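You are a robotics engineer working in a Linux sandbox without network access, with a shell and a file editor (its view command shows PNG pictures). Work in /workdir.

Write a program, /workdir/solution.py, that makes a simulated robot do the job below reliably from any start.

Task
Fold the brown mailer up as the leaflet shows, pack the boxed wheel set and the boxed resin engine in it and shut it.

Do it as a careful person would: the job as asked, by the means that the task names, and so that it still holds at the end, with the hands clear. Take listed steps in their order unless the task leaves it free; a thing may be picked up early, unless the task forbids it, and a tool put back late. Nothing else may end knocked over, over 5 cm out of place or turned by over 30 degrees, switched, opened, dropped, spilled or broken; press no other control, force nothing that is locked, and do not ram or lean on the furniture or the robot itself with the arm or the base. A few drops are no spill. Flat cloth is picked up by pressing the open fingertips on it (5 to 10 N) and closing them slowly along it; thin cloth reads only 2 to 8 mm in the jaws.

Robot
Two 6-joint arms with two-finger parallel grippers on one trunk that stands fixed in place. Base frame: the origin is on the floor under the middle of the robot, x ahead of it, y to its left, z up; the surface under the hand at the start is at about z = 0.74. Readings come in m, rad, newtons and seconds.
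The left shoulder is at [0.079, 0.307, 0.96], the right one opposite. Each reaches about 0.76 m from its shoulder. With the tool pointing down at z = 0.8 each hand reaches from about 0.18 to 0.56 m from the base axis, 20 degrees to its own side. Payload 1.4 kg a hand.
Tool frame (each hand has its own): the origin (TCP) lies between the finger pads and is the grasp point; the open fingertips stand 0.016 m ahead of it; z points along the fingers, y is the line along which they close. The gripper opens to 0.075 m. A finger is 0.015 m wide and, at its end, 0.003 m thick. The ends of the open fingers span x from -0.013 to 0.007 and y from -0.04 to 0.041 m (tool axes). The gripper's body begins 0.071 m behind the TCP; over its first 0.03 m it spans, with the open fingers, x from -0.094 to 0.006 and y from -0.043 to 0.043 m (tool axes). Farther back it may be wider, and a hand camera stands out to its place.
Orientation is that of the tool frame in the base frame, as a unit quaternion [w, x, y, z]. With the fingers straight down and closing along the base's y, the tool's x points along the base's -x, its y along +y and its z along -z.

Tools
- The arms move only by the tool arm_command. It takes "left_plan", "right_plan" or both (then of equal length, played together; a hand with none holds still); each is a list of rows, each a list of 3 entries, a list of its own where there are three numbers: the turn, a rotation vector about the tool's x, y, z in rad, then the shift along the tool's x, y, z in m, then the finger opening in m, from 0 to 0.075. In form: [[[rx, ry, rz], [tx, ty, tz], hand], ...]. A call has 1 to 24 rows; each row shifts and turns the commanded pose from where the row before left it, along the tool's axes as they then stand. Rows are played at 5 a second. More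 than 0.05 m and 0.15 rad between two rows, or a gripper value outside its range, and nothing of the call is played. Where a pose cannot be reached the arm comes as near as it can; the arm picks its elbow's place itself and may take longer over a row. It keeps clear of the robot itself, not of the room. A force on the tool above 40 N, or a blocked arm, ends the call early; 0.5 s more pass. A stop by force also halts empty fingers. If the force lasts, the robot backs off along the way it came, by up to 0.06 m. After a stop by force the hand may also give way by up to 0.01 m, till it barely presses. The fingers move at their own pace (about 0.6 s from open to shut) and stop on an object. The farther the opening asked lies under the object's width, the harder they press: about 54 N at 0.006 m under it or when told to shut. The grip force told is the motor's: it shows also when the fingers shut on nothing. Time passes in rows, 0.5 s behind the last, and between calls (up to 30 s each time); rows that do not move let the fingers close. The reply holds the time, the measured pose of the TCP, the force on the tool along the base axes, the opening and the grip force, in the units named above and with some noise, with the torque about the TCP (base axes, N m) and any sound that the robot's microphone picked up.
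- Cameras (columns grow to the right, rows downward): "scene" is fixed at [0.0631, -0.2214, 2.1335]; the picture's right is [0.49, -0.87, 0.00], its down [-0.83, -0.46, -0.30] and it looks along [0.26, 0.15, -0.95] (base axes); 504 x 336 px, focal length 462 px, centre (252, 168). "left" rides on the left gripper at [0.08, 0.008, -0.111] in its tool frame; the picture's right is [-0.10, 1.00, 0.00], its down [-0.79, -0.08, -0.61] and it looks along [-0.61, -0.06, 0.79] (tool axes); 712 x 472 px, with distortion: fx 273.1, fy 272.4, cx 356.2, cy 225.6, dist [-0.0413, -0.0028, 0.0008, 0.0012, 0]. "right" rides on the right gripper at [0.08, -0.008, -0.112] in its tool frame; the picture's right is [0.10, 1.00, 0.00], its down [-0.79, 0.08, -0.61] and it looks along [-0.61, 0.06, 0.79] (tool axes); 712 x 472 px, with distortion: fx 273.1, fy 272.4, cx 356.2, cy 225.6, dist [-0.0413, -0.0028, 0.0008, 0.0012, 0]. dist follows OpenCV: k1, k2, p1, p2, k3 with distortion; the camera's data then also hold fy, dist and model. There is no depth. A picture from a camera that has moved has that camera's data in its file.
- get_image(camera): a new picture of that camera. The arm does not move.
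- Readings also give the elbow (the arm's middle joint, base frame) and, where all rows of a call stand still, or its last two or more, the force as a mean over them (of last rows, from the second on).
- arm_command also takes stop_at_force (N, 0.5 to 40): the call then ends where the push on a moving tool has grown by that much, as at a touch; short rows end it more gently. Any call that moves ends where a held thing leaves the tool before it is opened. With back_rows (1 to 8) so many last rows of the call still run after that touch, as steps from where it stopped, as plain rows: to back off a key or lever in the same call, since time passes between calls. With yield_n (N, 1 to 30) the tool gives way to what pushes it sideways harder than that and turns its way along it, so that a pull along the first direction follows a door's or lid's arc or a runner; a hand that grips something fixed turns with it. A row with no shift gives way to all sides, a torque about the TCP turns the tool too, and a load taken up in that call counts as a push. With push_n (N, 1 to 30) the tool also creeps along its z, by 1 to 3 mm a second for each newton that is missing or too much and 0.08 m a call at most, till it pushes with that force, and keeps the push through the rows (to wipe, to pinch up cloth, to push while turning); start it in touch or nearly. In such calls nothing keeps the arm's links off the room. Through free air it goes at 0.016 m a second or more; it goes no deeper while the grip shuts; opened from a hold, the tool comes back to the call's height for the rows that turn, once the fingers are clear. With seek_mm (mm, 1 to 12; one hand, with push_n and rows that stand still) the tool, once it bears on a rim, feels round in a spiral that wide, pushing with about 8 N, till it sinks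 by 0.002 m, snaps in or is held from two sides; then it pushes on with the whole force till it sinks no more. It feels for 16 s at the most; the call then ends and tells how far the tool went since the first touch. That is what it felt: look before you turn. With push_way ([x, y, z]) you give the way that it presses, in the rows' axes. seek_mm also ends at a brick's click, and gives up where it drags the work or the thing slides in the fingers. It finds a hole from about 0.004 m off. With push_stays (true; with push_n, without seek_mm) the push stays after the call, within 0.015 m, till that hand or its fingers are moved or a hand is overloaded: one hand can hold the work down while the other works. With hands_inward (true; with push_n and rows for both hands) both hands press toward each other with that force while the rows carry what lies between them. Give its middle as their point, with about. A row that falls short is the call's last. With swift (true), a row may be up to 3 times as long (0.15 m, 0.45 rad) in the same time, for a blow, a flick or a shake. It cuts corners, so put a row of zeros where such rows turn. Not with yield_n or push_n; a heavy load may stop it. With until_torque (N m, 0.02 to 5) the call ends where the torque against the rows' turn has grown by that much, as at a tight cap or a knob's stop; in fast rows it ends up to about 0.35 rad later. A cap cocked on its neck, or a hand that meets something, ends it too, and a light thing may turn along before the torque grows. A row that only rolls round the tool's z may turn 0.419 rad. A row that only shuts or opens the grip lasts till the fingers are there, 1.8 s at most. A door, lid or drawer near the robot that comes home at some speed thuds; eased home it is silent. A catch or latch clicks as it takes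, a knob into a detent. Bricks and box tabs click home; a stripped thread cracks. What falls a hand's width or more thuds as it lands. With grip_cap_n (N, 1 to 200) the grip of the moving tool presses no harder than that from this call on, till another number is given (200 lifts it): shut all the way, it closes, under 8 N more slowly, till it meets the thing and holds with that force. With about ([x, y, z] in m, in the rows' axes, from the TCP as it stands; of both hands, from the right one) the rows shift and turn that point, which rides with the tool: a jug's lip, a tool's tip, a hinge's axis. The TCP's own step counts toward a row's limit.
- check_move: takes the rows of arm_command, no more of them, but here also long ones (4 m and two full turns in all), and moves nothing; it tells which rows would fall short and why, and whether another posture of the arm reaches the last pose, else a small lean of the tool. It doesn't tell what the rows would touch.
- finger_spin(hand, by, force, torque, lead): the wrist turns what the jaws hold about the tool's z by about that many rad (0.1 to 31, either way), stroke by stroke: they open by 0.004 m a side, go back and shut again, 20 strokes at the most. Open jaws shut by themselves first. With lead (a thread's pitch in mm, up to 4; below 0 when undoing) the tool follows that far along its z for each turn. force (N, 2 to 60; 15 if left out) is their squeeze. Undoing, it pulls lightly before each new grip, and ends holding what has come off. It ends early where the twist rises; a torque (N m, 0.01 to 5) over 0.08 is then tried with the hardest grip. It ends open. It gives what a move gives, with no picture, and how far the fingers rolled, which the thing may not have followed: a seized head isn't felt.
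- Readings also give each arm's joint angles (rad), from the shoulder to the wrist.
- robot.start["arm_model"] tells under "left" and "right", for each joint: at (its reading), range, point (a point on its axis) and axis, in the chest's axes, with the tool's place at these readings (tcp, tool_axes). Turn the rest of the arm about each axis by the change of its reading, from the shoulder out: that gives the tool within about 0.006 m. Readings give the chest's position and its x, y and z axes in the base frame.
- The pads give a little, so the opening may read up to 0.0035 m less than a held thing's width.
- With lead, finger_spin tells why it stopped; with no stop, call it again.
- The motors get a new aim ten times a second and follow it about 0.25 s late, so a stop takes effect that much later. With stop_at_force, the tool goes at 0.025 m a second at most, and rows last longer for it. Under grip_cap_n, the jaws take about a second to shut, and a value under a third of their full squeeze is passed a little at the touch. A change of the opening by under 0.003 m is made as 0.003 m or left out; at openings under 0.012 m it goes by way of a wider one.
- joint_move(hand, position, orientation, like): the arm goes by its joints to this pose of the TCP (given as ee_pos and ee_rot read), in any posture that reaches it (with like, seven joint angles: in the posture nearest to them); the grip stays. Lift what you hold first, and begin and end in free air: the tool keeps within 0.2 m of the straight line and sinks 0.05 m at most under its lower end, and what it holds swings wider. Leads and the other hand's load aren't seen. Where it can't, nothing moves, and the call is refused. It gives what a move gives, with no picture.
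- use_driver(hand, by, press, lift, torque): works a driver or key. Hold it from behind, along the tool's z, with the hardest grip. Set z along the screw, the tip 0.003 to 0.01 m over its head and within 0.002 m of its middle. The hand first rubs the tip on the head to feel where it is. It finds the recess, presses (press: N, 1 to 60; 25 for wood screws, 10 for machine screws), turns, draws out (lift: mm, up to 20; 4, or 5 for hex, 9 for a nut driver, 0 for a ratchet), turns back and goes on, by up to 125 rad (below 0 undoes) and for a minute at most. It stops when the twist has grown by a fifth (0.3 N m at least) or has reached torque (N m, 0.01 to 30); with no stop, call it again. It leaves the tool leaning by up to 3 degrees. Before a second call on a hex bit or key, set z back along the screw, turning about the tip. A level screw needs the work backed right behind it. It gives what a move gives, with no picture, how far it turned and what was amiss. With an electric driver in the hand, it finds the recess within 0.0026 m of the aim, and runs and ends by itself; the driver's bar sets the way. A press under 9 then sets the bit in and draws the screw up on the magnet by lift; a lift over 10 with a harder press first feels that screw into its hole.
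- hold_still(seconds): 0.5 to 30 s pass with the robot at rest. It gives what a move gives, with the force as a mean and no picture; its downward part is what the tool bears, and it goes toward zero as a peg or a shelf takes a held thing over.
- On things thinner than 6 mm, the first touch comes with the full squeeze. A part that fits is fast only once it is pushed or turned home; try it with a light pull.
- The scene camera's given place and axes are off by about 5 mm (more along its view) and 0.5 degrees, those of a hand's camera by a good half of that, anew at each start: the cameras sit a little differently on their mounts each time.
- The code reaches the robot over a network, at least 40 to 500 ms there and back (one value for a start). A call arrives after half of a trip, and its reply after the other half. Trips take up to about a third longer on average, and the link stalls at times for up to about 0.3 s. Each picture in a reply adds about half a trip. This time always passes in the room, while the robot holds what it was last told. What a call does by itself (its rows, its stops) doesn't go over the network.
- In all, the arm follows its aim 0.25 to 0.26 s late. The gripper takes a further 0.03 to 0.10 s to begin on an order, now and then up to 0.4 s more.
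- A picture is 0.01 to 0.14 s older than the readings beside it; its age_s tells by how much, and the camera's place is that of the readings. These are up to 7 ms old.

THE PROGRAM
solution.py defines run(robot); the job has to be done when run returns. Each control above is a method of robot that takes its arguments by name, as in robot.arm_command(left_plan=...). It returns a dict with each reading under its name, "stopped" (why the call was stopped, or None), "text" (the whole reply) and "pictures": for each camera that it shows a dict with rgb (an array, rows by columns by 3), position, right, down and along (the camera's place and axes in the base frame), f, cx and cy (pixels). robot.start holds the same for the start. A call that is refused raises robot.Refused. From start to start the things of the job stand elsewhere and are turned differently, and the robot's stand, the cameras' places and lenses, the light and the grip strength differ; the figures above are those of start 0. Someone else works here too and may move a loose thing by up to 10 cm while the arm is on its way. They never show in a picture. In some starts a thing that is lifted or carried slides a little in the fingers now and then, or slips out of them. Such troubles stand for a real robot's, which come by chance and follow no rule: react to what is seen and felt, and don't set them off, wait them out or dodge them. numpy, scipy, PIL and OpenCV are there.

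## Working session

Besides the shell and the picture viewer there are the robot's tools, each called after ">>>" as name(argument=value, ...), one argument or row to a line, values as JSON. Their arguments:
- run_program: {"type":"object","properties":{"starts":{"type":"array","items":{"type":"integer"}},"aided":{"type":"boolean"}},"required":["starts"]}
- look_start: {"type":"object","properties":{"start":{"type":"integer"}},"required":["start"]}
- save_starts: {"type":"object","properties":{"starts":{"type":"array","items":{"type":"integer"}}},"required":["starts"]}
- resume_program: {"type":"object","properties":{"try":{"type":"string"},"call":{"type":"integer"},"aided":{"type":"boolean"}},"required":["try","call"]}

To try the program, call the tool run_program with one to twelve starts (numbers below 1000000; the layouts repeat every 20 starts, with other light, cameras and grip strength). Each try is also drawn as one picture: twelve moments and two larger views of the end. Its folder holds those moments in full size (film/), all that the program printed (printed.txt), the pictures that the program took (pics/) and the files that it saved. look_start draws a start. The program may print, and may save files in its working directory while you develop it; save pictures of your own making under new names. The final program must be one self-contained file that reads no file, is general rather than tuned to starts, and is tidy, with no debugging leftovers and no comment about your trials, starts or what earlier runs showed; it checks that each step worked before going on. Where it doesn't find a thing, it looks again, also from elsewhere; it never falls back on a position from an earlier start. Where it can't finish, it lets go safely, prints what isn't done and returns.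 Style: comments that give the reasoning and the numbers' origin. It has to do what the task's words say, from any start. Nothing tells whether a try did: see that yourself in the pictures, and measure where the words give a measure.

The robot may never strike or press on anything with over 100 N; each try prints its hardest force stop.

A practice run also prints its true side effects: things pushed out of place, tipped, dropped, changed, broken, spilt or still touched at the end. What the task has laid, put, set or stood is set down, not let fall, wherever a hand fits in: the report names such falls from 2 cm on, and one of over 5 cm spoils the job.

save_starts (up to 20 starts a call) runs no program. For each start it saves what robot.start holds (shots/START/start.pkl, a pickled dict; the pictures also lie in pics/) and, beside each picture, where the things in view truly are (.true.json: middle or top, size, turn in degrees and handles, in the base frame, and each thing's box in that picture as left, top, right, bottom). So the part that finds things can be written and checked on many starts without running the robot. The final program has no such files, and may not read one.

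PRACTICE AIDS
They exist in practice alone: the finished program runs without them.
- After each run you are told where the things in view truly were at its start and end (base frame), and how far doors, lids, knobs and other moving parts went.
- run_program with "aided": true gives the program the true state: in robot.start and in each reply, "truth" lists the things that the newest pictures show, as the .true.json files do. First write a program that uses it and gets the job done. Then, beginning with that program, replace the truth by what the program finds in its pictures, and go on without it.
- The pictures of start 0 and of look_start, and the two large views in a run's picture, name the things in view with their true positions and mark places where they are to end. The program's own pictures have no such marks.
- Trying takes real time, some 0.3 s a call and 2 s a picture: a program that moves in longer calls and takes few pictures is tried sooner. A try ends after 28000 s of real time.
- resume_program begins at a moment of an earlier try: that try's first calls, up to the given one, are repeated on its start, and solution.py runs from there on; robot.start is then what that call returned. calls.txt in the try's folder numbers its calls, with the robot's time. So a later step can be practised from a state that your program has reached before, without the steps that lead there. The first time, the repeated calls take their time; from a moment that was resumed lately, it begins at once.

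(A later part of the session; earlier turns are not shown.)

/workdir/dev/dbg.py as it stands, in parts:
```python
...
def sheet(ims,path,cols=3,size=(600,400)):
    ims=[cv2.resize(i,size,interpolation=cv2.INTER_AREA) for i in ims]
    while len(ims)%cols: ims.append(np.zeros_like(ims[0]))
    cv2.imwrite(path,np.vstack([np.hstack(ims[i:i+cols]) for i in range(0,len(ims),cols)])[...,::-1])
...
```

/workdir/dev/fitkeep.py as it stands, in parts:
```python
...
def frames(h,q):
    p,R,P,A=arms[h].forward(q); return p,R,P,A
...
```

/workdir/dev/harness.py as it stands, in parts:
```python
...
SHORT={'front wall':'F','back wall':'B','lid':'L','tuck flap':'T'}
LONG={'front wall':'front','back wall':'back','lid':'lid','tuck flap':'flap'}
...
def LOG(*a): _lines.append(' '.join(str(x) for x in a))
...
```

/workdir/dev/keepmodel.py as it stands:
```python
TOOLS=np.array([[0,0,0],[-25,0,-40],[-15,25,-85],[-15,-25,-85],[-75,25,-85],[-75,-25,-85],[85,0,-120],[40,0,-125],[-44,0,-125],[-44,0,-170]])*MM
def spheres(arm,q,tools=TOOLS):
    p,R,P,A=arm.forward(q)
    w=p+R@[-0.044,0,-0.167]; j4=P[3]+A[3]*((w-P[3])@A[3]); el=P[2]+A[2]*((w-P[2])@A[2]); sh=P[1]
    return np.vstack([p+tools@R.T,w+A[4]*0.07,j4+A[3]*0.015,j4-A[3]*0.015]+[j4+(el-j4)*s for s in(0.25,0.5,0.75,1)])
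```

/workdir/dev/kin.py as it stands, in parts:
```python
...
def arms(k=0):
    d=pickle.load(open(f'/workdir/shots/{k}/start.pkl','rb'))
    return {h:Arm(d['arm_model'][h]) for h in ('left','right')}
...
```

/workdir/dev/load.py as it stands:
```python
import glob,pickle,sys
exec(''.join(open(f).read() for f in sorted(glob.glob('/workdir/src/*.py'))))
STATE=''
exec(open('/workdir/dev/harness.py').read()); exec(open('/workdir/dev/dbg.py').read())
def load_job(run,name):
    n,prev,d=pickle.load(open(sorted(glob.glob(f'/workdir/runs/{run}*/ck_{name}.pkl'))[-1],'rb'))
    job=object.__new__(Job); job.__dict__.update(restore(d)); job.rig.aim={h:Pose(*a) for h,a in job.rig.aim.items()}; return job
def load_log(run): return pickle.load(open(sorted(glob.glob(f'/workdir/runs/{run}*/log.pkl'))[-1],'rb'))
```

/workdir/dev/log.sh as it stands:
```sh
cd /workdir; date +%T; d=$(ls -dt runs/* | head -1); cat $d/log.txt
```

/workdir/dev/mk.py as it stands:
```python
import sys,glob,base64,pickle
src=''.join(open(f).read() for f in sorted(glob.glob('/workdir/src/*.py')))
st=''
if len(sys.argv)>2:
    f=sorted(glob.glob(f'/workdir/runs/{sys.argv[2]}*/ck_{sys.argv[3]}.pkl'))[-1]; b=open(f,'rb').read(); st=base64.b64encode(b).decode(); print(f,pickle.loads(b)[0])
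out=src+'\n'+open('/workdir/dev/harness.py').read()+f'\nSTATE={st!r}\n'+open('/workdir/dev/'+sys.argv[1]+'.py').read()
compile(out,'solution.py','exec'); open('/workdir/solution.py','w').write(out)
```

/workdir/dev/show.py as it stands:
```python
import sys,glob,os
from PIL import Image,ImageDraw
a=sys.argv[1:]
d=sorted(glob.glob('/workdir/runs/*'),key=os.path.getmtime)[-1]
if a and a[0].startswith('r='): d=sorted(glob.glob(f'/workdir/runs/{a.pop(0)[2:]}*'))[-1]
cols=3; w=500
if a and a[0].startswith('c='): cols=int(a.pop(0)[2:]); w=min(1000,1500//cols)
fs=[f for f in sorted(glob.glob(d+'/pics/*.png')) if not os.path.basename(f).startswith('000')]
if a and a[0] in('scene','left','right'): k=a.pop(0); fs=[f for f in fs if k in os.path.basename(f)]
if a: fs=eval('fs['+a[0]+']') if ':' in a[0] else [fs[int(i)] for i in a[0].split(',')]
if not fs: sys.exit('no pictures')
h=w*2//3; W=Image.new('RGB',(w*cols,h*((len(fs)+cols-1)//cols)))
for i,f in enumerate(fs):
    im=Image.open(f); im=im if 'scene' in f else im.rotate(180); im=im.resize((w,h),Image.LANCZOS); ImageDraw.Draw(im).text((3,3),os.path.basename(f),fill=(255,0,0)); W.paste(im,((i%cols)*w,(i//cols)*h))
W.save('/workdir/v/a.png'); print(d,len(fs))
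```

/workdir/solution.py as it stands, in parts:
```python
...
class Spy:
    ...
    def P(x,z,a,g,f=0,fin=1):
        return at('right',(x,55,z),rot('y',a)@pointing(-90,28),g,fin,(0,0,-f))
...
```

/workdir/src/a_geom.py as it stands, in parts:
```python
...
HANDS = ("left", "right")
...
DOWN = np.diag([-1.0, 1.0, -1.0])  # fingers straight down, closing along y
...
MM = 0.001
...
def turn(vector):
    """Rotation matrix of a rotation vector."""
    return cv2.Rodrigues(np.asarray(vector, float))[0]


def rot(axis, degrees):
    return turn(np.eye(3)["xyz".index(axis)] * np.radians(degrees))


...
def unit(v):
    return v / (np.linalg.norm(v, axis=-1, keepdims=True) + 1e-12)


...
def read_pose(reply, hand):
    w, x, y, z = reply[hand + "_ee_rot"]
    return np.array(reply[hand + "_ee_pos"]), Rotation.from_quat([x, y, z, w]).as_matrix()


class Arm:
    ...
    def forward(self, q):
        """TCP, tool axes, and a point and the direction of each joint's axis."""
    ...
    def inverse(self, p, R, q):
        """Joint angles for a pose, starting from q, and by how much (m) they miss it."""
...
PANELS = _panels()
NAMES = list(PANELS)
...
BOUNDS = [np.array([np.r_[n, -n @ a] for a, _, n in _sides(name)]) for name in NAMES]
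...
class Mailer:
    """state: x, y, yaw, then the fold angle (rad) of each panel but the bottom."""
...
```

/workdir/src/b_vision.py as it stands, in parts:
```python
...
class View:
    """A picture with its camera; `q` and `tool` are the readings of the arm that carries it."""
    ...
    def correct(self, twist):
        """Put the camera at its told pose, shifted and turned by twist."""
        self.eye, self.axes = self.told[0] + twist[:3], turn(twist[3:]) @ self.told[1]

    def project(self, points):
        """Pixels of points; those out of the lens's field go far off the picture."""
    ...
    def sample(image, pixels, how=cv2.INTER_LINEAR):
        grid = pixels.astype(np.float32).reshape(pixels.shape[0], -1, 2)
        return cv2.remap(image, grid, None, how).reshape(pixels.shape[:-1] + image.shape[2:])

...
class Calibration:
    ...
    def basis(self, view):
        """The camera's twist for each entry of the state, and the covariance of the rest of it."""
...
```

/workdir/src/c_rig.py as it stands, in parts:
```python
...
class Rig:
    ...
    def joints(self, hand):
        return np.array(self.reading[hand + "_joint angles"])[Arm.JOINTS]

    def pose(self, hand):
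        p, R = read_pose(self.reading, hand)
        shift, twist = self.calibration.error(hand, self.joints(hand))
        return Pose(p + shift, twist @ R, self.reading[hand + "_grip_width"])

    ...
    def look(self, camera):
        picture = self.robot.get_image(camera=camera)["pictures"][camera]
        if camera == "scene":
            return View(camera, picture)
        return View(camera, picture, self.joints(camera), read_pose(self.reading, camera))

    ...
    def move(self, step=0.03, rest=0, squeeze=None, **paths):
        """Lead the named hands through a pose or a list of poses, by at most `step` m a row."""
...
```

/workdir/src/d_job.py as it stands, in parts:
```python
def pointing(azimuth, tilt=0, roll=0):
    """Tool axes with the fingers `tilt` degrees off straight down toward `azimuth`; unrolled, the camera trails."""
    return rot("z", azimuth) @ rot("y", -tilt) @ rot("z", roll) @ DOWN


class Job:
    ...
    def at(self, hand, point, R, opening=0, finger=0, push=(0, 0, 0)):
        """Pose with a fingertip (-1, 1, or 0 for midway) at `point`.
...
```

View /workdir/start0/pics/000_scene.png

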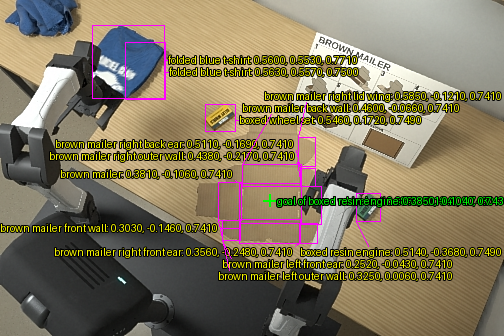

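```bash
cd /workdir; ls runs/025_start16 runs/025_start16/film runs/025_start16/pics; ls runs/024_start16; cat runs/025_start16/log.txt | cut -c1-200 | head -40; python3 -c "
import json,glob
seen={}
for f in glob.glob('shots/*/pics/*true*'):
    for t in json.load(open(f))['things']:
        if 'shut_open' in t: seen[t['name']]=t['shut_open']
print(seen)"
```

```text
runs/025_start16:
calls.txt
ck_end.pkl
film
film.png
keep.pkl
log.pkl
log.txt
pics
printed.txt
solution.py

runs/025_start16/film:
00_116s.png
01_134s.png
02_152s.png
03_163s.png
04_192s.png
05_228s.png
06_303s.png
07_364s.png
08_419s.png
09_442s.png
10_489s.png
11_527s.png

runs/025_start16/pics:
131_right.json
131_right.png
151_right.json
151_right.png
153_right.json
153_right.png
163_right.json
163_right.png
165_right.json
165_right.png
calls.txt
ck_end.pkl
film
film.png
log.pkl
log.txt
pics
printed.txt
solution.py
100  R -32,54,25 F-5,2,8 g0.0/34 rfe=-5 F=138 lfe=-5 
101  rfe=-6 lfe=-6 
real 17.531907558441162
102  R -90,54,31 F1,0,-1 g0.0/34 rfe=-1 F=82 lfe=-1 
103  R -32,53,26 F-6,2,8 g0.0/34 F=137 rfe=-5 lfe=-5 
104  F=138 rfe=-6 lfe=-6 
real 46.82630228996277
105  R -91,54,31 F2,0,0 g0.0/34 M=(391,-49,0,2,0) rfe=-1 F=82 lfe=-1 
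106  R -33,53,25 F-6,2,9 g0.0/34 F=138 rfe=-6 lfe=-6 
107  F=139 rfe=-8 lfe=-8 
108   
109   
real 150.84206295013428
110  R -90,53,31 F2,-0,-1 g0.0/34 rfe=-1 F=82 lfe=-1 
111   
112  R -80,124,24 F-2,-1,0 g0.0/34  
113 pic right  
114  R -42,103,20 F-5,3,1 g0.0/34 M=(397,-50,1,5,0) rfe=6 rt=1 F=108 
115 pic right  
116  R -51,126,24 F2,1,-0 g0.0/34 M=(397,-50,0,6,0) rfe=3 F=92 
117  R -43,83,19 F-3,3,1 g0.0/34 rfe=2 F=108 
118  R -51,126,23 F1,0,-1 g0.0/34 M=(400,-51,0,7,0) F=87 
119  R -41,66,19 F1,2,-1 g0.0/34 F=107 
120  R -50,126,22 F2,-0,-1 g0.0/34 M=(403,-53,0,9,0) F=82 
121  R -47,53,22 F2,1,0 g0.0/34 F=97 rfe=1 
122  R -49,126,23 F1,-0,-0 g0.0/34 M=(405,-53,0,10,0) rfe=2 F=82 
123  R -57,48,23 F2,0,-1 g0.0/34 F=85 rfe=1 
124 pic right  
125  R -49,126,24 F2,-1,-2 g0.0/33 M=(406,-54,0,11,0) F=82 
126 pic right  
127  L 35,70,118 F4,-1,-1 g0.0/43 R -49,128,116 F-1,0,-2 g0.0/34 M=(402,-50,1,12,0) 
128  L -82,472,183 F-3,-1,-2 g0.0/43 R -114,363,182 F-1,-1,-1 g0.0/34  
700 186.24165391921997
CKPT end 128
{'brown mailer right inner wall': [90.0, 0.0], 'brown mailer right wall top': [90.0, 0.0], 'brown mailer left front ear': [90.0, 0.0], 'brown mailer right back ear': [90.0, 0.0], 'brown mailer right lid wing': [90.0, 0.0], 'brown mailer left inner wall': [90.0, 0.0], 'brown mailer right outer wall': [90.0, 0.0], 'brown mailer left wall top': [90.0, 0.0], 'brown mailer left back ear': [90.0, 0.0], 'brown mailer right front ear': [90.0, 0.0], 'brown mailer left lid wing': [90.0, 0.0], 'brown mailer left outer wall': [90.0, 0.0], 'brown mailer back wall': [90.0, 0.0], 'brown mailer lid': [90.0, 0.0], 'brown mailer tuck flap': [90.0, 0.0], 'brown mailer front wall': [90.0, 0.0]}
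```

```bash
cd /workdir; python3 dev/show.py r=025 c=2
```

```text
/workdir/runs/025_start16 5
```

View /workdir/v/a.png

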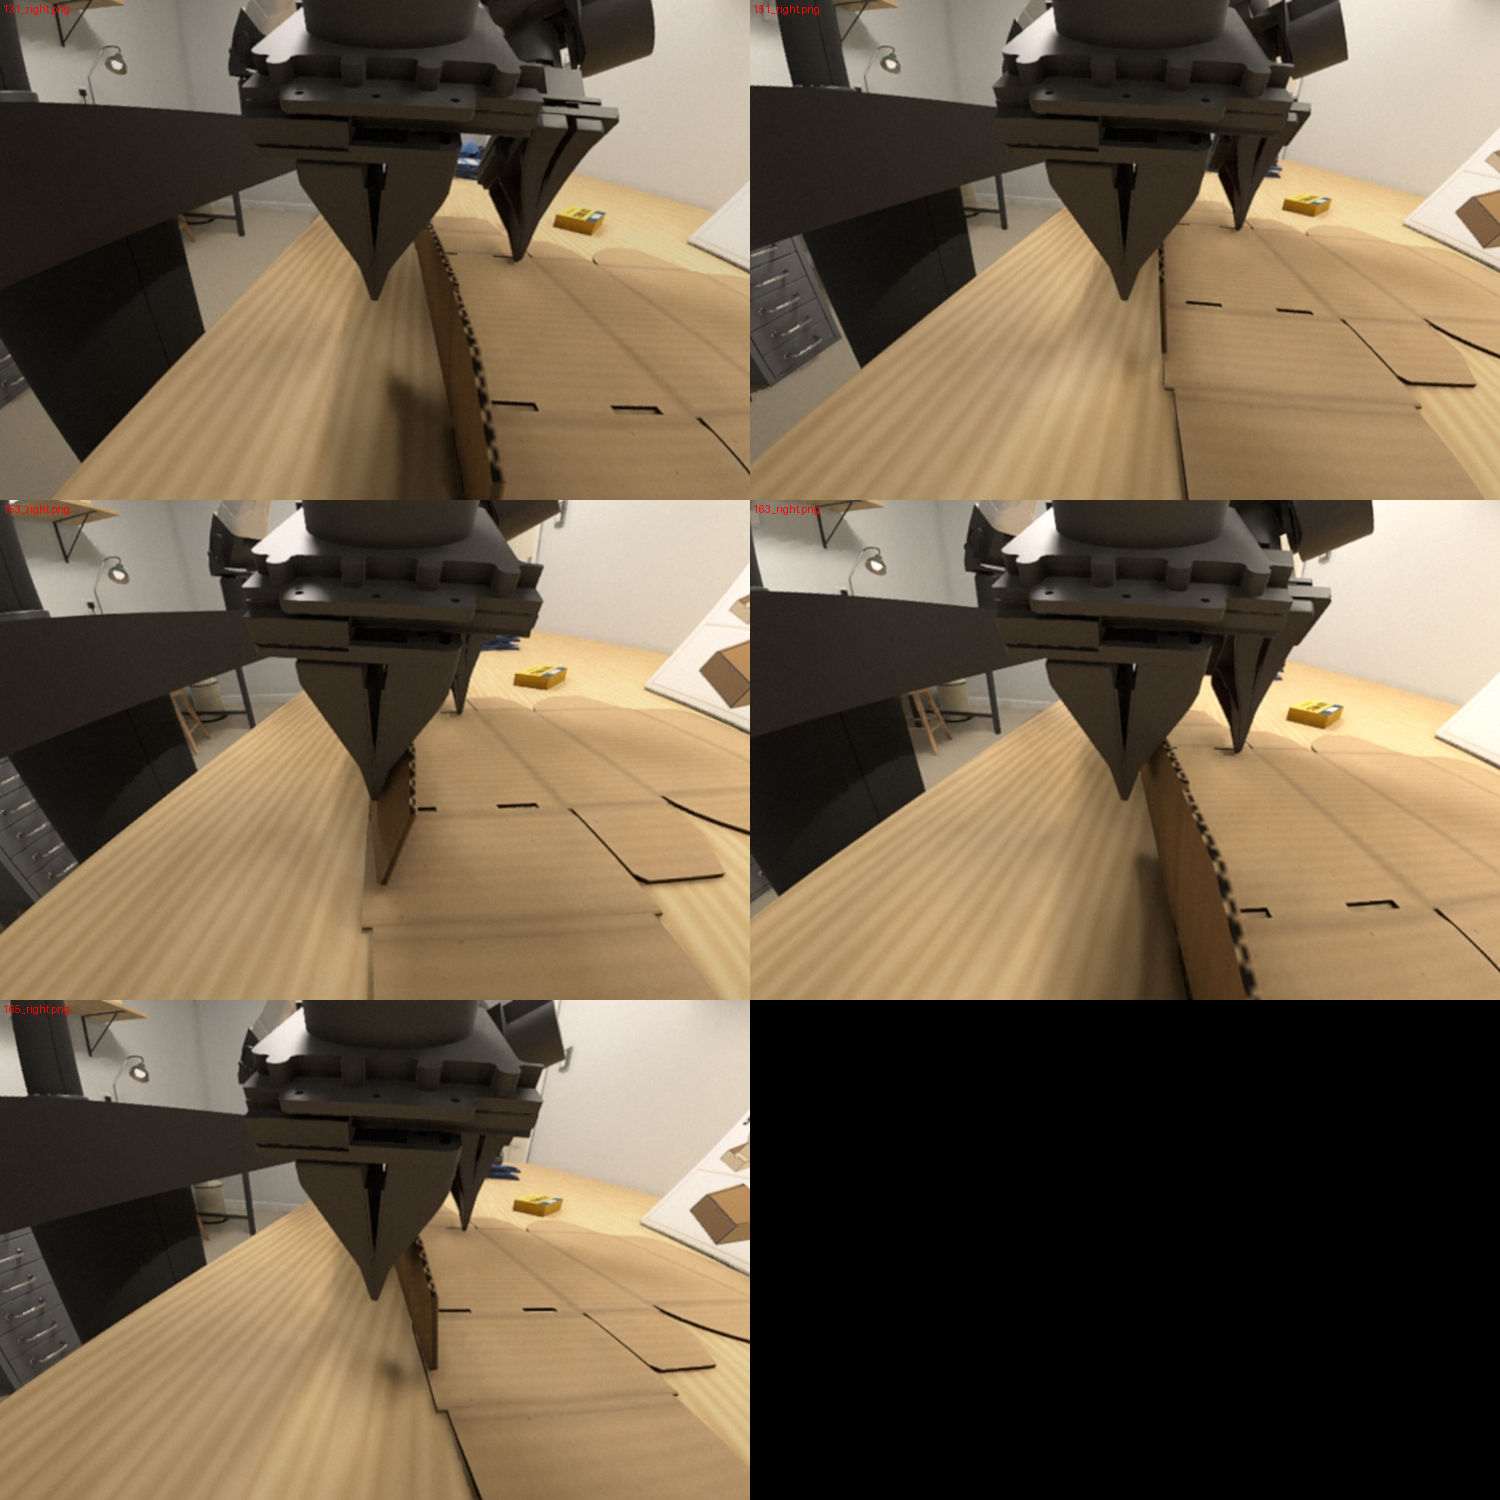

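```bash
cd /workdir; cat > dev/x1.py <<'E'
def experiment(job,spy):
    rig=job.rig; at=job.at
    spy.verbose=True
    rig.move(right=at('right',(-130,90,40),pointing(-90,45),0))
    for roll,g,z in((0,0,40),(0,75,40),(-90,75,40),(-90,0,40),(90,0,40),(45,0,40)):
        try: rig.move(left=at('left',(0,40,z),pointing(0,0,roll),g),rest=3); rig.look('right')
        except Trouble as x: LOG(roll,x)
E
python3 dev/mk.py x1 011 cal; cat dev/dbg.py; python3 - <<'E'
exec(open('/workdir/dev/load.py').read())
job=load_job('011','cal'); a=job.rig.arms['left']; np.set_printoptions(precision=3)
print(a.q0,a.limits.T,a.points,a.axes,a.tcp,sep='\n')
E
```

```text
/workdir/runs/011_start16/ck_cal.pkl 30
def draw(view,mailer,support=None,zoom=1):
    im=cv2.resize(view.rgb,None,fx=zoom,fy=zoom,interpolation=cv2.INTER_CUBIC)
    k,at,pixel,*_=view.evidence(mailer,1)
    for i,p in zip(k,pixel):
        s=1 if support is None else support[i]
        col=(0,0,255) if np.isnan(s) else (0,255,0) if s>0.5 else (255,0,0)
        cv2.circle(im,(int((p[0]+.5)*zoom),int((p[1]+.5)*zoom)),1,col,-1)
    return im if view.name=='scene' else im[::-1,::-1].copy()
def sheet(ims,path,cols=3,size=(600,400)):
    ims=[cv2.resize(i,size,interpolation=cv2.INTER_AREA) for i in ims]
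    while len(ims)%cols: ims.append(np.zeros_like(ims[0]))
    cv2.imwrite(path,np.vstack([np.hstack(ims[i:i+cols]) for i in range(0,len(ims),cols)])[...,::-1])
import pickle,time,sys,glob
np.set_printoptions(precision=2,suppress=True,linewidth=200)
[-0.491  0.086  1.644  1.404  1.583 -0.486]
[[-2.583 -1.536  0.035 -1.536  0.035 -2.059]
 [ 3.019  2.059  3.054  1.536  3.107  2.059]]
[[0.06  0.3   0.919]
 [0.078 0.309 0.96 ]
 [0.098 0.32  1.223]
 [0.32  0.439 1.243]
 [0.355 0.457 1.169]
 [0.32  0.439 1.134]]
[[ 0.     0.    -1.   ]
 [-0.471  0.882  0.   ]
 [-0.471  0.882  0.   ]
 [-0.471  0.882  0.   ]
 [ 0.882  0.471  0.006]
 [-0.    -0.014  1.   ]]
[0.276 0.441 1.003]
```

>>> resume_program(
  try="011_start16",
  call=30,
  aided=true,
)

```text
start 16: the program ran to its end; ended at 73 s after 11 calls; force stops 0; side effects: none; picture: runs/026_start16/film.png
truly, at the start (base frame, m): brown mailer middle [0.39, -0.045, 0.741], turned -90.0 degrees; boxed wheel set middle [0.571, 0.189, 0.749], turned -130.0 degrees; brown mailer inside top [0.394, -0.045, 0.743], turned -90.0 degrees; boxed resin engine middle [0.573, -0.282, 0.749], turned -49.0 degrees; brown mailer right inner wall middle [0.39, -0.239, 0.741], turned to 0.0 degrees (shut 90.0, open 0.0); brown mailer right wall top middle [0.39, -0.205, 0.741], turned to 0.0 degrees (shut 90.0, open 0.0); brown mailer right front ear middle [0.303, -0.16, 0.741], turned to -0.0 degrees (shut 90.0, open 0.0); brown mailer left inner wall middle [0.389, 0.149, 0.741], turned to 0.0 degrees (shut 90.0, open 0.0); folded blue t-shirt middle [0.56, 0.653, 0.771], turned -89.0 degrees; brown mailer right outer wall middle [0.39, -0.17, 0.741], turned to -0.0 degrees (shut 90.0, open 0.0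); folded blue t-shirt middle [0.563, 0.657, 0.75], turned -91.0 degrees; brown mailer left wall top middle [0.389, 0.115, 0.741], turned to 0.0 degrees (shut 90.0, open 0.0)
truly, at the end (base frame, m): brown mailer middle [0.39, -0.045, 0.741], turned -90.0 degrees; boxed wheel set middle [0.571, 0.189, 0.749], turned -130.0 degrees; brown mailer inside top [0.394, -0.045, 0.743], turned -90.0 degrees; boxed resin engine middle [0.573, -0.282, 0.749], turned -49.0 degrees; brown mailer right front ear middle [0.303, -0.16, 0.741], turned to -0.0 degrees (shut 90.0, open 0.0); brown mailer left outer wall middle [0.389, 0.08, 0.741], turned to -0.0 degrees (shut 90.0, open 0.0); brown mailer back wall middle [0.478, -0.045, 0.741], turned to -0.0 degrees (shut 90.0, open 0.0); brown mailer front wall middle [0.302, -0.046, 0.741], turned to 0.0 degrees (shut 90.0, open 0.0); brown mailer left back ear middle [0.476, 0.07, 0.741], turned to 0.0 degrees (shut 90.0, open 0.0); brown mailer left front ear middle [0.303, 0.069, 0.741], turned to -0.0 degrees (shut 90.0, open 0.0); brown mailer left wall top middle [0.389, 0.115, 0.741], turned to 0.0 degrees (shut 90.0, open 0.0); brown mailer right outer wall middle [0.39, -0.17, 0.741], turned to -0.0 degrees (shut 90.0, open 0.0); brown mailer right wall top middle [0.39, -0.205, 0.741], turned to 0.0 degrees (shut 90.0, open 0.0); brown mailer left inner wall middle [0.389, 0.149, 0.741], turned to 0.0 degrees (shut 90.0, open 0.0); brown mailer right inner wall middle [0.39, -0.239, 0.741], turned to 0.0 degrees (shut 90.0, open 0.0); brown mailer lid middle [0.564, -0.045, 0.741], turned to -0.0 degrees (shut 90.0, open 0.0)
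truly, parts that move: brown mailer right inner wall turns from 90 (shut) to 0 (open) degrees: 0 at the start, 0 to 0 on the way, 0 at the end; brown mailer right wall top turns from 90 (shut) to 0 (open) degrees: 0 at the start, 0 to 0 on the way, 0 at the end; brown mailer right front ear turns from 90 (shut) to 0 (open) degrees: -0 at the start, -0 to -0 on the way, -0 at the end; brown mailer left inner wall turns from 90 (shut) to 0 (open) degrees: 0 at the start, 0 to 0 on the way, 0 at the end; brown mailer right outer wall turns from 90 (shut) to 0 (open) degrees: -0 at the start, -0 to -0 on the way, -0 at the end; brown mailer left wall top turns from 90 (shut) to 0 (open) degrees: 0 at the start, 0 to 0 on the way, 0 at the end; brown mailer right back ear turns from 90 (shut) to 0 (open) degrees: 0 at the start, 0 to 0 on the way, 0 at the end; brown mailer left front ear turns from 90 (shut) to 0 (open) degrees: -0 at the start, -0 to -0 on the way, -0 at the end
```

```bash
cd /workdir; sh dev/log.sh; cat > dev/handshape.py <<'E'
exec(open('/workdir/dev/load.py').read())
job=load_job('011','cal'); rig=job.rig
def view_of(e,rig):
    rig.reading=e['reading']; c=e['cam']
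    v=View(c,e['pic']) if c=='scene' else View(c,e['pic'],rig.joints(c),read_pose(rig.reading,c))
    v.correct(rig.calibration.basis(v)[0]@rig.calibration.x); return v
ims=[]
for e in load_log('026'):
    if 'pic' not in e: continue
    v=view_of(e,rig); P=rig.pose('left')
    eye=P.R.T@(v.eye-P.p)*1000; k=0 if abs(eye[1])>abs(eye[0]) else 1; print(eye,P.opening)
    u,w=np.meshgrid(np.arange(-130,130,.5),np.arange(-220,30,.5)); pts=np.zeros(u.shape+(3,)); pts[...,k]=u; pts[...,2]=w
    im=v.sample(v.rgb,v.project(P.p+pts*MM@P.R.T)); im=(255*(im/255.)**0.55).astype(np.uint8)
    for a in range(-120,130,20):
        for b in range(-220,30,20): cv2.circle(im,((a+130)*2,(b+220)*2),2 if a==0 or b%100==0 else 1,(255,0,0),-1)
    cv2.putText(im,'xy'[k]+str(eye.round()),(5,490),0,0.6,(0,0,255),1); ims.append(im)
sheet(ims,'v/a.png',3,(520,500))
E
python3 dev/handshape.py
```

```text
11:47:59
31  R -127,90,42 F-1,2,2 g0.0/41  
32  L 1,41,42 F-8,6,1 g0.0/43  
33 pic right  
34  L 1,2,42|1,77,42 F-0,1,-0 g75.0/0  
35 pic right  
36  L -38,41,36|37,42,35 F-0,1,-0 g75.0/0  
37 pic right  
38  L -1,42,37 F2,-2,-0 g0.0/44  
39 pic right  
90 a pose is out of reach
40  L -1,40,37 F2,-2,-1 g0.0/44  
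41 pic right  
CKPT end 41
[ 124.99 -275.09  -21.94] 0.0
[ 125.51 -274.14  -22.91] 0.075
[-270.96 -122.57  -28.64] 0.075
[-271.87 -121.63  -27.22] 0.0
[ 281.81 -112.26  -26.57] 0.0
```

View /workdir/v/a.png

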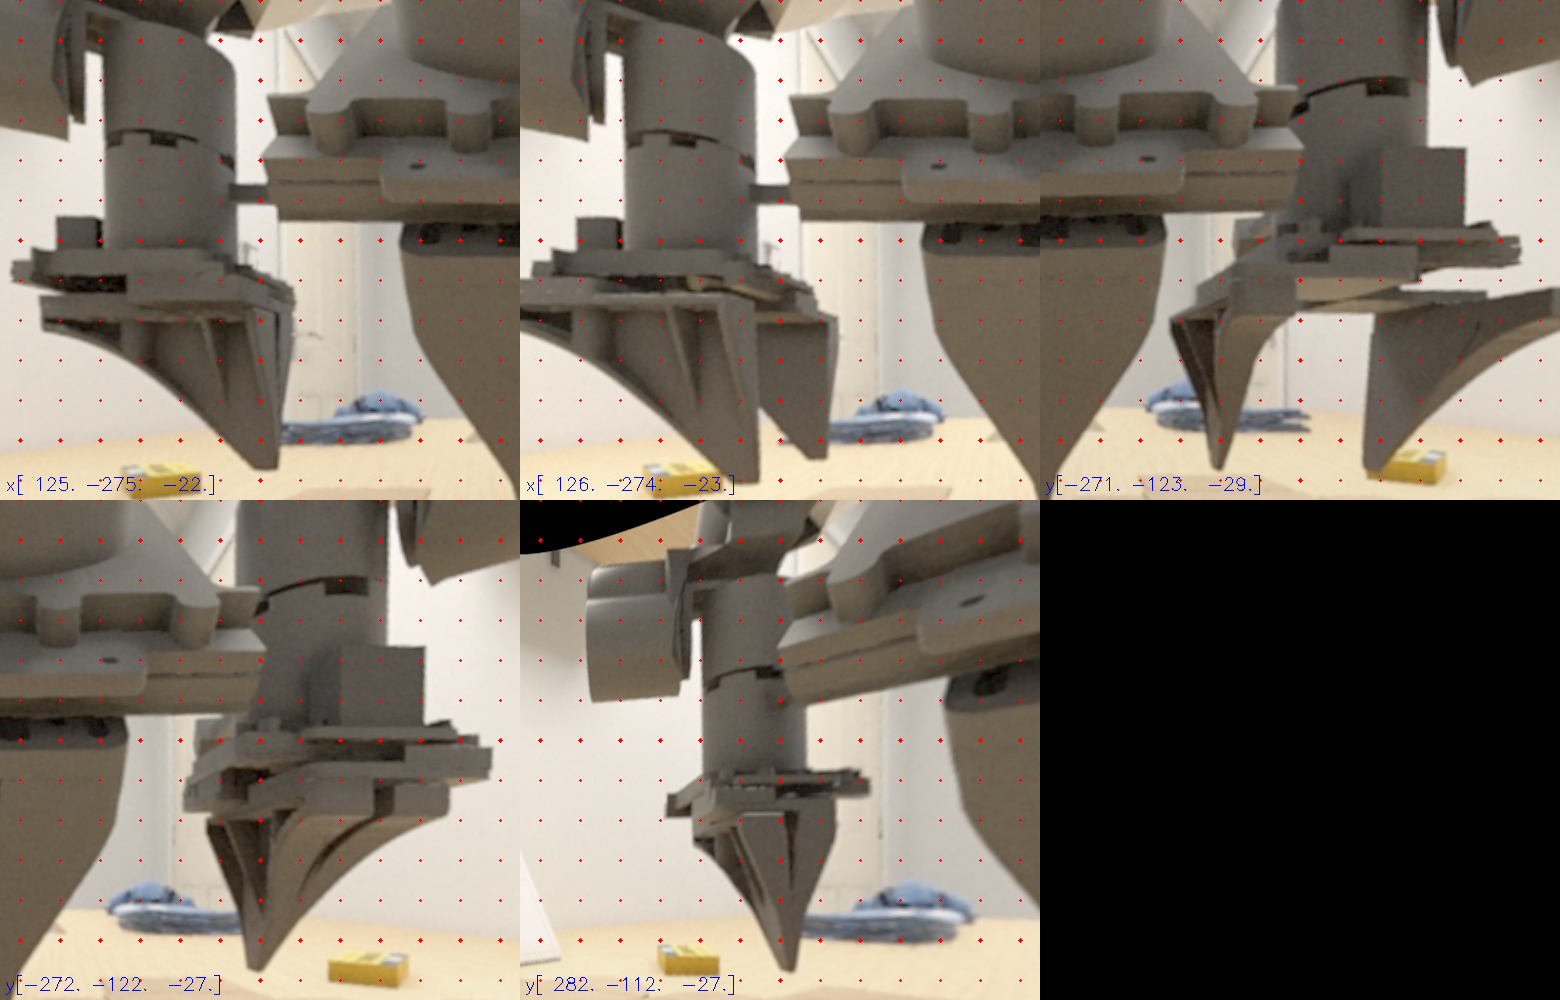

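```bash
cd /workdir; cat > dev/fitkeep2.py <<'E'
exec(open('/workdir/dev/load.py').read())
from scipy.optimize import least_squares
import collections
job=load_job('011','cal'); arms=job.rig.arms
body,pair=pickle.load(open('dev/keep.pkl','rb'))
exec(open('dev/keepmodel.py').read())
f=lambda h,q:(spheres(arms[h],q),arms[h].forward(q)[1])
B=[f(*list(q.items())[0]) for q in body]; Pr=[[f(h,q[h]) for h in HANDS] for q in pair]
S=np.array([b[0] for b in B])*1000
np.set_printoptions(precision=0)
for i in range(17): print(i,np.percentile(S[:,i,0],[0,3,10,30,50]))
k=np.argsort(S[:,0,0])[:12]; print(S[k,0].T)
k=np.argsort(S[:,6,0])[:12]; print(S[k,6].T)
k=np.argsort(S[:,4,0])[:12]; print(S[k,4].T)
k=np.argsort(S[:,9,0])[:12]; print(S[k,9].T)
D=np.array([np.linalg.norm(a[0][:,None]-b[0],axis=2) for a,b in Pr])*1000
print(D.min(0)[:13,:13])
E
python3 dev/fitkeep2.py
```

```text
0 [124. 150. 169. 183. 199.]
1 [110. 131. 164. 191. 204.]
2 [ 70. 112. 143. 176. 198.]
3 [ 68. 110. 142. 172. 188.]
4 [ 42. 105. 150. 195. 226.]
5 [ 72. 100. 146. 195. 227.]
6 [ 22.  48.  76. 115. 139.]
7 [ 35.  75. 110. 138. 160.]
8 [ 45. 102. 136. 180. 200.]
9 [ 15.  73. 124. 168. 190.]
10 [ 30.  67. 110. 152. 180.]
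11 [  3.  61. 111. 150. 179.]
12 [ 21.  72. 105. 150. 172.]
13 [ 30.  47.  78. 122. 150.]
14 [-31.  14.  52.  95. 122.]
15 [-94. -38.  21.  67.  95.]
16 [-157.  -85.  -27.   39.   72.]
[[ 124.  125.  138.  138.  146.  148.  150.  151.  152.  158.  159.  159.]
 [ 184.  182.   58. -154. -120. -150. -126.  -87.   73.   16.  -22. -142.]
 [ 886.  901.  892.  887.  900.  890.  895.  876.  873.  877.  881.  882.]]
[[ 22.  28.  29.  30.  32.  41.  45.  53.  57.  59.  59.  60.]
 [131. -34. 177. 133. -65. 120. 183. 167. -96. 188. 114. -46.]
 [946. 877. 914. 928. 883. 929. 952. 945. 961. 922. 956. 899.]]
[[  42.   63.   69.   71.   98.   99.  102.  110.  110.  116.  117.  121.]
 [-114.  -84.  -64.   36.  -92. -140.   30. -114.   -6.  -95.  -58.    7.]
 [ 921.  909.  951.  930.  944.  948.  897. 1010.  935.  966.  941.  995.]]
[[  15.   19.   22.   34.   38.   71.   72.   74.   78.   81.   86.   97.]
 [-147.  -18. -114.   21. -105. -195.    6.   47.  -16.   55.  -95. -119.]
 [1005.  987.  988. 1029. 1030. 1018. 1002. 1028.  975.  994. 1006. 1010.]]
[[ 19.  17.  20.  29.  35.  56.  41.  20.  51.  58.  73. 108. 120.]
 [ 19.   9.  38.  40.  29.  35.  38.  23.  58.  84.  63. 107. 133.]
 [ 35.  47.  49.  60.  45.  37.  17.  31.  82.  86.  55.  92. 108.]
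 [ 18.  31.  12.  44.  26.  16.  31.  40.  42.  82.  94.  98. 123.]
 [ 38.  18.  31.  33.  19.  13.  25.  30.  46.  65.  46.  66.  92.]
 [ 37.  22.  18.  33.  23.   5.  34.  50.  34.  66.  75.  68.  92.]
 [ 47.  26.  32.  35.  29.  41.  39.  17.  25.  45.  64.  70.  92.]
 [ 24.  24.  20.  43.  13.  48.  47.   7.  39.  68.  69.  67.  94.]
 [ 59.  57.  49.  64.  43.  43.  23.  51.  85. 108.  67. 100. 129.]
 [ 78.  86.  75.  96.  49.  64.  45.  69. 103. 119.  65. 108. 133.]
 [ 74.  63.  48.  76.  58.  54.  44.  30.  62.  61.  72.  66.  84.]
 [141. 136. 122. 128.  92.  84.  96. 110. 134. 133. 104. 101. 119.]
 [131. 114.  98. 101.  66.  56.  75.  81. 104. 114. 119. 102.  98.]]
```

```bash
cd /workdir; cat > dev/design.py <<'E'
exec(open('/workdir/dev/load.py').read())
from scipy.spatial import ConvexHull
np.set_printoptions(precision=1)
job=load_job('011','cal'); rig=job.rig; arms=rig.arms; rig.calibration.x[:]=0; at=job.at
KEY={v:LONG[k] for k,v in SHORT.items()}
def box(x=0.36,y=0,yaw=0,**ang):
    m=Mailer(x,y,np.radians(yaw))
    for k,v in ang.items():
        for kk in ([k] if k in KEY else ['l'+k,'r'+k]): m[KEY[kk]]=v
    job.mailer=m; return m
def _cyl(x,r,z0,z1): return [(x+r*np.cos(a),r*np.sin(a),z) for a in np.arange(8)*np.pi/4 for z in(z0,z1)]
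def _blk(x0,x1,y0,y1,z): return [(x,y,z) for x in(x0,x1) for y in(y0,y1)]
PIECES=[]
for s in(-1,1):
    PIECES+=[('f%+d'%s,s,_blk(-4,7,0,3*s,16)+_blk(-45,7,0,16*s,-30)),('u%+d'%s,s,_blk(-45,7,0,16*s,-30)+_blk(-88,7,0,23*s,-58)+_blk(-88,7,0,23*s,-71))]
PIECES+=[('palm',0,_blk(-94,6,-43,43,-71)+_blk(-94,6,-43,43,-98)),('cyl',0,_cyl(-44,32,-98,-215)),('cam',0,_blk(60,102,-21,21,-100)+_blk(60,102,-21,21,-138))]
HULLS=[ConvexHull(np.array(p[2],float)) for p in PIECES]
def _edgepts(h):
    E={tuple(sorted((a,b))) for s in h.simplices for a in s for b in s if a!=b}
    return np.vstack([np.linspace(h.points[a],h.points[b],7) for a,b in E])
HP=[np.unique(_edgepts(h).round(2),axis=0) for h in HULLS]
def _grid(i):
    o=np.array(PANELS[NAMES[i]][3]); pts=[np.linspace(a,b,int(np.linalg.norm(a-b)/2)+2) for a,b in zip(o,np.roll(o,-1,0))]
    return np.c_[np.vstack(pts),np.zeros(sum(map(len,pts)))]
GRID=[_grid(i) for i in range(len(NAMES))]
SH={v:k for k,v in KEY.items()}; SH['bottom']='bot'
def clear(P,m=None,lim=8):
    m=m or job.mailer; Rs,ts=m.frames(); out={}
    for (name,s,_),h,hp in zip(PIECES,HULLS,HP):
        o=P.p*1000+P.R@[0,s*P.opening*500,0]; W=hp@P.R.T+o
        out['table']=min(out.get('table',(99,)),(W[:,2].min()-740,name,16-hp[W[:,2].argmin(),2]))
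        for i,n in enumerate(NAMES):
            L=(GRID[i]@Rs[i].T+ts[i]*1000-o)@P.R; d=(L@h.equations[:,:3].T+h.equations[:,3]).max(1)-1.4; k=d.argmin(); best=(d[k],name,16-L[k,2])
            A=(W-ts[i]*1000)@Rs[i]; e=np.maximum((A@BOUNDS[i][:,:3].T+BOUNDS[i][:,3]*1000).max(1),np.abs(A[:,2])-1.4); k=e.argmin()
            out[SH[n]]=min(out.get(SH[n],(99,)),best,(e[k],name,16-hp[k,2]))
    return {k:v for k,v in out.items() if v[0]<lim}
Q0={h:np.array([0,0.2,1.6,1.3,1.57,0]) for h in HANDS}
def reach(h,P,q=None):
    best=None
    for q0 in([q] if q is not None else [])+[Q0[h]]:
        q1,miss=arms[h].inverse(P.p,P.R,q0); q1,miss=arms[h].inverse(P.p,P.R,q1)
        if best is None or miss<best[1]-1e-4: best=(q1,miss)
        if miss<1e-3: break
    q1,miss=best; lim=arms[h].limits; mg=np.degrees(np.minimum(q1-lim[:,0],lim[:,1]-q1))
    return q1,(mg.min() if miss<1e-3 else -miss*1000),mg.argmin()
def cloud(h,P,q):
    pts=[(hp[::3]+[0,s*P.opening*500,0])@P.R.T+P.p*1000 for (_,s,_),hp in zip(PIECES,HP)]
    p,R,PP,A=arms[h].forward(q); w=p+R@[-0.044,0,-0.167]; j4=PP[3]+A[3]*((w-PP[3])@A[3]); el=PP[2]+A[2]*((w-PP[2])@A[2])
    S=np.array([w+A[4]*0.06,j4]+[j4+(el-j4)*s for s in(.25,.5)])*1000; pts=np.vstack(pts)
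    return np.vstack([pts,S]),np.r_[np.zeros(len(pts)),42,45,35,35]
def report(tag='',lim=8,**poses):
    s=str(tag); C={}
    for h,P in poses.items():
        q,mg,j=reach(h,P); C[h]=c,r=cloud(h,P,q)
        bd=(np.hypot(np.maximum(c[:,0]-150,0),np.maximum(c[:,2]-880,0))-r).min()
        s+=' |%s j%d:%.0f'%(h[0].upper(),j+1,mg)+(' body%.0f'%bd if bd<25 else '')+' '+' '.join('%s:%.0f(%s@%.0f)'%(k,*v) for k,v in clear(P,lim=lim).items())
    if len(C)==2:
        (a,ra),(b,rb)=C.values(); s+=' |gap %.0f'%(np.linalg.norm(a[:,None]-b,axis=2)-ra[:,None]-rb).min()
    print(s)
def render(poses,m=None,az=-60,el=30,size=400,scale=1.0):
    m=m or job.mailer; Rs,ts=m.frames(); Rv=rot('z',az)@rot('y',el); pts=[];col=[]
    light=unit(np.array([-.3,.4,1]))
    for i,n in enumerate(NAMES):
        o=np.array(PANELS[n][3]); g=np.stack(np.meshgrid(np.arange(o[:,0].min(),o[:,0].max(),.6/scale),np.arange(o[:,1].min(),o[:,1].max(),.6/scale),[0]),-1).reshape(-1,3)
        e=(g@BOUNDS[i][:,:3].T+BOUNDS[i][:,3]*1000).max(1); g=g[e<0]; e=e[e<0]
        pts.append(g@Rs[i].T+ts[i]*1000); col.append(np.outer(np.where(e>-1,.3,.65+.35*abs(Rs[i][:,2]@light)),[235,180,120]))
    for P in poses:
        for (name,s,_),h in zip(PIECES,HULLS):
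            for tri,eq in zip(h.simplices,h.equations):
                T=(h.points[tri]+[0,s*P.opening*500,0])@P.R.T+P.p*1000; n=int(max(np.linalg.norm(T-np.roll(T,1,0),axis=1))*1.5*scale)+2
                u,v=np.meshgrid(np.linspace(0,1,n),np.linspace(0,1,n)); k=u+v<=1
                pts.append(T[0]+np.outer(u[k],T[1]-T[0])+np.outer(v[k],T[2]-T[0])); col.append(np.tile(np.array([90,110,200] if name=='cam' else [130,130,135])*(.8+.4*(P.R@eq[:3])@light),(k.sum(),1)))
    c=(np.vstack(pts)-m.origin*1000-[0,0,70])@Rv; col=np.vstack(col); k=np.argsort(-c[:,0]); c=c[k]; col=col[k]
    u=(size/2-c[:,1]*scale).astype(int); v=(size/2-c[:,2]*scale).astype(int); k=(u>=0)&(u<size)&(v>=0)&(v<size)
    im=np.full((size,size,3),245,np.uint8); im[v[k],u[k]]=np.clip(col[k],0,255); return im
def toward(dx,dy,roll_az):
    """tool pointing (dx,dy,-1); camera side toward azimuth roll_az"""
    z=unit(np.array([np.tan(np.radians(dx)),np.tan(np.radians(dy)),-1.])); return turn(unit(np.cross([0,0,-1],z))*np.arccos(-z[2]))@rot('z',roll_az+180)@DOWN
E
cat > dev/d1.py <<'E'
exec(open('/workdir/dev/design.py').read())
for x in(0.30,0.36,0.42):
  box(x)
  for pt in((-40,100,20),(60,100,20),(0,220,0)):
    print(x,pt,end=': ')
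    for az in range(-180,180,30):
        t=-1
        for tilt in range(0,91,5):
            if reach('left',at('left',pt,pointing(az,tilt,np.clip(-az-30,-180,180))))[1]>3: t=tilt
            else: break
        print('%d:%d'%(az,t),end=' ')
    print(' cam az',[a for a in range(0,360,15) if reach('left',at('left',pt,toward(0,0,a)))[1]>3][::15])
E
python3 dev/d1.py
```

```text
0.3 (-40, 100, 20): -180:45 -150:60 -120:80 -90:85 -60:55 -30:50 0:85 30:80 60:60 90:45 120:40 150:40  cam az [15, 240]
0.3 (60, 100, 20): -180:25 -150:40 -120:70 -90:85 -60:70 -30:60 0:75 30:85 60:60 90:35 120:25 150:25  cam az [30, 255]
0.3 (0, 220, 0): -180:45 -150:55 -120:70 -90:85 -60:85 -30:40 0:45 30:85 60:80 90:65 120:50 150:45  cam az [45, 270]
0.36 (-40, 100, 20): -180:35 -150:50 -120:75 -90:85 -60:65 -30:60 0:75 30:85 60:60 90:40 120:30 150:30  cam az [30, 255]
0.36 (60, 100, 20): -180:15 -150:25 -120:55 -90:85 -60:75 -30:65 0:75 30:85 60:55 90:25 120:15 150:15  cam az [30, 255]
0.36 (0, 220, 0): -180:35 -150:40 -120:60 -90:80 -60:80 -30:55 0:55 30:80 60:80 90:60 120:40 150:35  cam az [45, 270]
0.42 (-40, 100, 20): -180:25 -150:35 -120:65 -90:85 -60:70 -30:65 0:75 30:85 60:60 90:30 120:20 150:20  cam az [30, 255]
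0.42 (60, 100, 20): -180:5 -150:5 -120:25 -90:85 -60:80 -30:70 0:75 30:90 60:45 90:10 120:5 150:0  cam az [45, 270]
0.42 (0, 220, 0): -180:25 -150:30 -120:45 -90:75 -60:80 -30:60 0:60 30:80 60:80 90:50 120:30 150:25  cam az [60, 285]
```

```bash
cd /workdir; for r in 020 021 024; do sed -n '/^def experiment/,$p' runs/${r}_start16/solution.py; done; head -30 runs/021_start16/log.txt | cut -c1-150
```

```text
def experiment(job,spy):
    rig=job.rig; at=job.at
    spy.verbose=True
    def P(x,z,a,g,f=0,under=0,both=False):
        p=at('right',(x,55,z),rot('y',a)@pointing(-90,28),g,1,(0,0,-f)); return p._replace(opening=(g-under)*MM,contact=p.contact*[1,0.3 if both else 1,1])
    rig.move(right=[P(-49,90,0,75)]); rig.look('right'); sync(job,spy)
    rig.move(right=[P(-48,18,-2,75)]); rig.move(right=[P(-48,1,-2,75),P(-48,1,-2,75,20,0,True)],step=0.004,rest=2)
    for i in range(4):
        g=max(8,68*np.cos(np.radians(spy.prev.get('F',0)+(3 if i else 0))))
        rig.move(right=P(-50,1,-2,g,20,8,True),step=0.01,rest=3,squeeze=10)
        rig.move(right=P(-50,1,1,g,18,8),step=0.001)
        rig.move(right=[P(-51,1,a,g,18,8) for a in(10,20,30,40,48)],step=0.008,rest=1)
        rig.look('right')
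        if spy.prev.get('F',0)<20: return
        rig.move(right=P(-51,1,20,75,12),step=0.01,rest=0)
        rig.move(right=P(-50,1,-2,75,12),step=0.01)
        sync(job,spy)
    ckpt(job,'r3')
    rig.robot.hold_still(seconds=10)
    rig.robot.hold_still(seconds=20)
    rig.look('right')
def experiment(job,spy):
    rig=job.rig; at=job.at
    spy.verbose=True
    def P(x,z,a,g,f=0,under=0,both=False):
        p=at('right',(x,55,z),rot('y',a)@pointing(-90,28),g,1,(0,0,-f)); return p._replace(opening=(g-under)*MM,contact=p.contact*[1,0.3 if both else 1,1])
    rig.move(right=[P(-49,90,0,75)]); rig.look('right'); sync(job,spy)
    rig.move(right=[P(-48,18,-2,75)]); rig.move(right=[P(-48,1,-2,75),P(-48,1,-2,75,20,0,True)],step=0.004,rest=2)
    for i in range(5):
        g=max(8,68*np.cos(np.radians(spy.prev.get('F',0)+(3 if i else 0))))
        rig.move(right=P(-50,1,-2,g,20,8,True),step=0.01,rest=3,squeeze=10)
        rig.move(right=P(-50,1,1,g,18,8),step=0.001)
        for a in(20,35,48): rig.move(right=P(-51,1,a,g,22,8),step=0.008)
        rig.look('right')
        if spy.prev.get("F",0)<3: return
        rig.move(right=P(-51,1,20,75,12),step=0.01,rest=0)
        rig.move(right=P(-50,1,-2,75,12),step=0.01)
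        sync(job,spy)
    ckpt(job,'r3')
    rig.robot.hold_still(seconds=10)
    rig.robot.hold_still(seconds=20)
    rig.look('right')
def experiment(job,spy):
    rig=job.rig; at=job.at
    spy.verbose=True
    def P(x,z,a,g,f=0,fin=1):
        return at('right',(x,55,z),rot('y',a)@pointing(-90,28),g,fin,(0,0,-f))
    for a in(35,):
        rig.move(right=[P(-53,1,0,6,8),P(-53,1,a,6,8)],step=0.003,rest=4,squeeze=15)
        pass
        rig.move(right=P(-53,1,15,70,8),step=0.01,rest=2)
    rig.move(right=[P(-53,1,0,6,8),P(-53,1,48,6,8)],step=0.003,rest=4,squeeze=15)
    rig.move(left=at('left',(35,70,100),pointing(-90,40))); rig.move(left=at('left',(35,70,15),pointing(-90,40))); rig.move(left=[at('left',(35,70,1),pointing(-90,40)),at('left',(35,70,1),pointing(-90,40),push=(0,0,-15))],step=0.005)
    rig.move(right=P(-53,1,15,70,8),step=0.01,rest=2)
    rig.move(right=[P(-53,1,15,70),P(-35,90,15,70),P(-110,90,0,0),P(-110,35,0,0)],step=0.015)
    def A(a,r=45): return P(-56.5-r*np.cos(np.radians(a)),r*np.sin(np.radians(a)),0,0)
    for a in(140,155,170,178):
        sync(job,spy)
        rig.move(right=[A(b) for b in np.arange(45,a,15)]+[A(a)],step=0.01,rest=2)
        rig.look('right')
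        rig.move(right=[A(b) for b in np.arange(45,a,15)][::-1],step=0.015,rest=2)
    rig.robot.hold_still(seconds=10)
    rig.robot.hold_still(seconds=20)
    rig.look('right')
31  R -125,57,91|-50,58,91 F-2,2,1 g75.0/0  
32 pic right  
33  R -123,56,18|-48,56,21 F1,0,0 g75.0/0  
34  R -128,59,-2|-53,59,-0 F-0,1,19 g75.0/0  
35  R -124,60,-2|-53,60,-0 F0,-0,17 g70.8/6 M=(389,-45,1,0,0) 
36  R -124,60,2|-55,60,-0 F-4,1,19 g68.9/12 M=(389,-45,0,0,0) F=3 
37  R -116,59,23|-54,59,1 F-5,1,24 g65.8/11 F=24 
38  R -105,59,35|-54,59,1 F-3,-1,19 g61.6/5 M=(390,-45,0,0,0) F=37 
39  R -95,59,43|-55,59,0 F-3,1,21 g58.5/7 M=(391,-45,0,0,0) F=49 
40 pic right  
41  R -127,57,29|-57,57,2 F3,-0,12 g74.5/0 M=(391,-45,1,0,0) F=19 
42  R -135,57,2|-60,57,1 F1,0,15 g74.8/0 F=18 
43  R -120,60,-1|-62,60,0 F-5,-0,22 g58.0/11 M=(390,-45,1,0,0) F=16 
44  R -120,60,3|-63,60,0 F-3,1,20 g58.0/11 M=(391,-45,1,0,0) F=20 
45  R -113,59,21|-59,59,1 F-3,1,22 g57.7/9 F=38 
46  R -103,59,33|-56,59,1 F-3,-0,21 g57.4/9 F=53 
47  R -94,59,42|-55,58,-0 F-6,3,22 g57.4/7 M=(391,-45,0,0,0) F=66 
48 pic right  
49  R -128,55,29|-59,56,2 F3,1,14 g73.9/0 M=(391,-45,1,0,0) F=28 
50  R -135,57,2|-60,57,1 F0,1,12 g74.5/0 F=27 
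51  R -116,60,-1|-61,59,-0 F-3,-0,21 g54.9/10 M=(390,-46,1,0,0) 
52  R -117,60,2|-62,59,0 F-2,1,20 g54.6/8 F=30 
53  R -109,59,19|-59,58,1 F-4,0,21 g53.5/9 F=50 
54  R -100,59,30|-57,58,1 F-4,2,21 g52.9/6 M=(390,-46,0,0,0) F=64 
55  R -91,59,38|-55,58,0 F-3,1,21 g52.1/7 F=78 
56 pic right  
57  R -128,56,31|-59,57,2 F-0,-0,12 g74.5/0 M=(390,-46,1,0,0) F=33 
58  R -135,56,2|-61,56,1 F-1,0,15 g74.8/0  
59  R -109,59,-1|-62,58,-0 F-1,-0,22 g46.8/1 M=(388,-46,1,0,0) F=40 
60  R -109,58,1|-62,58,0 F-2,-1,17 g46.8/1 F=43 
```

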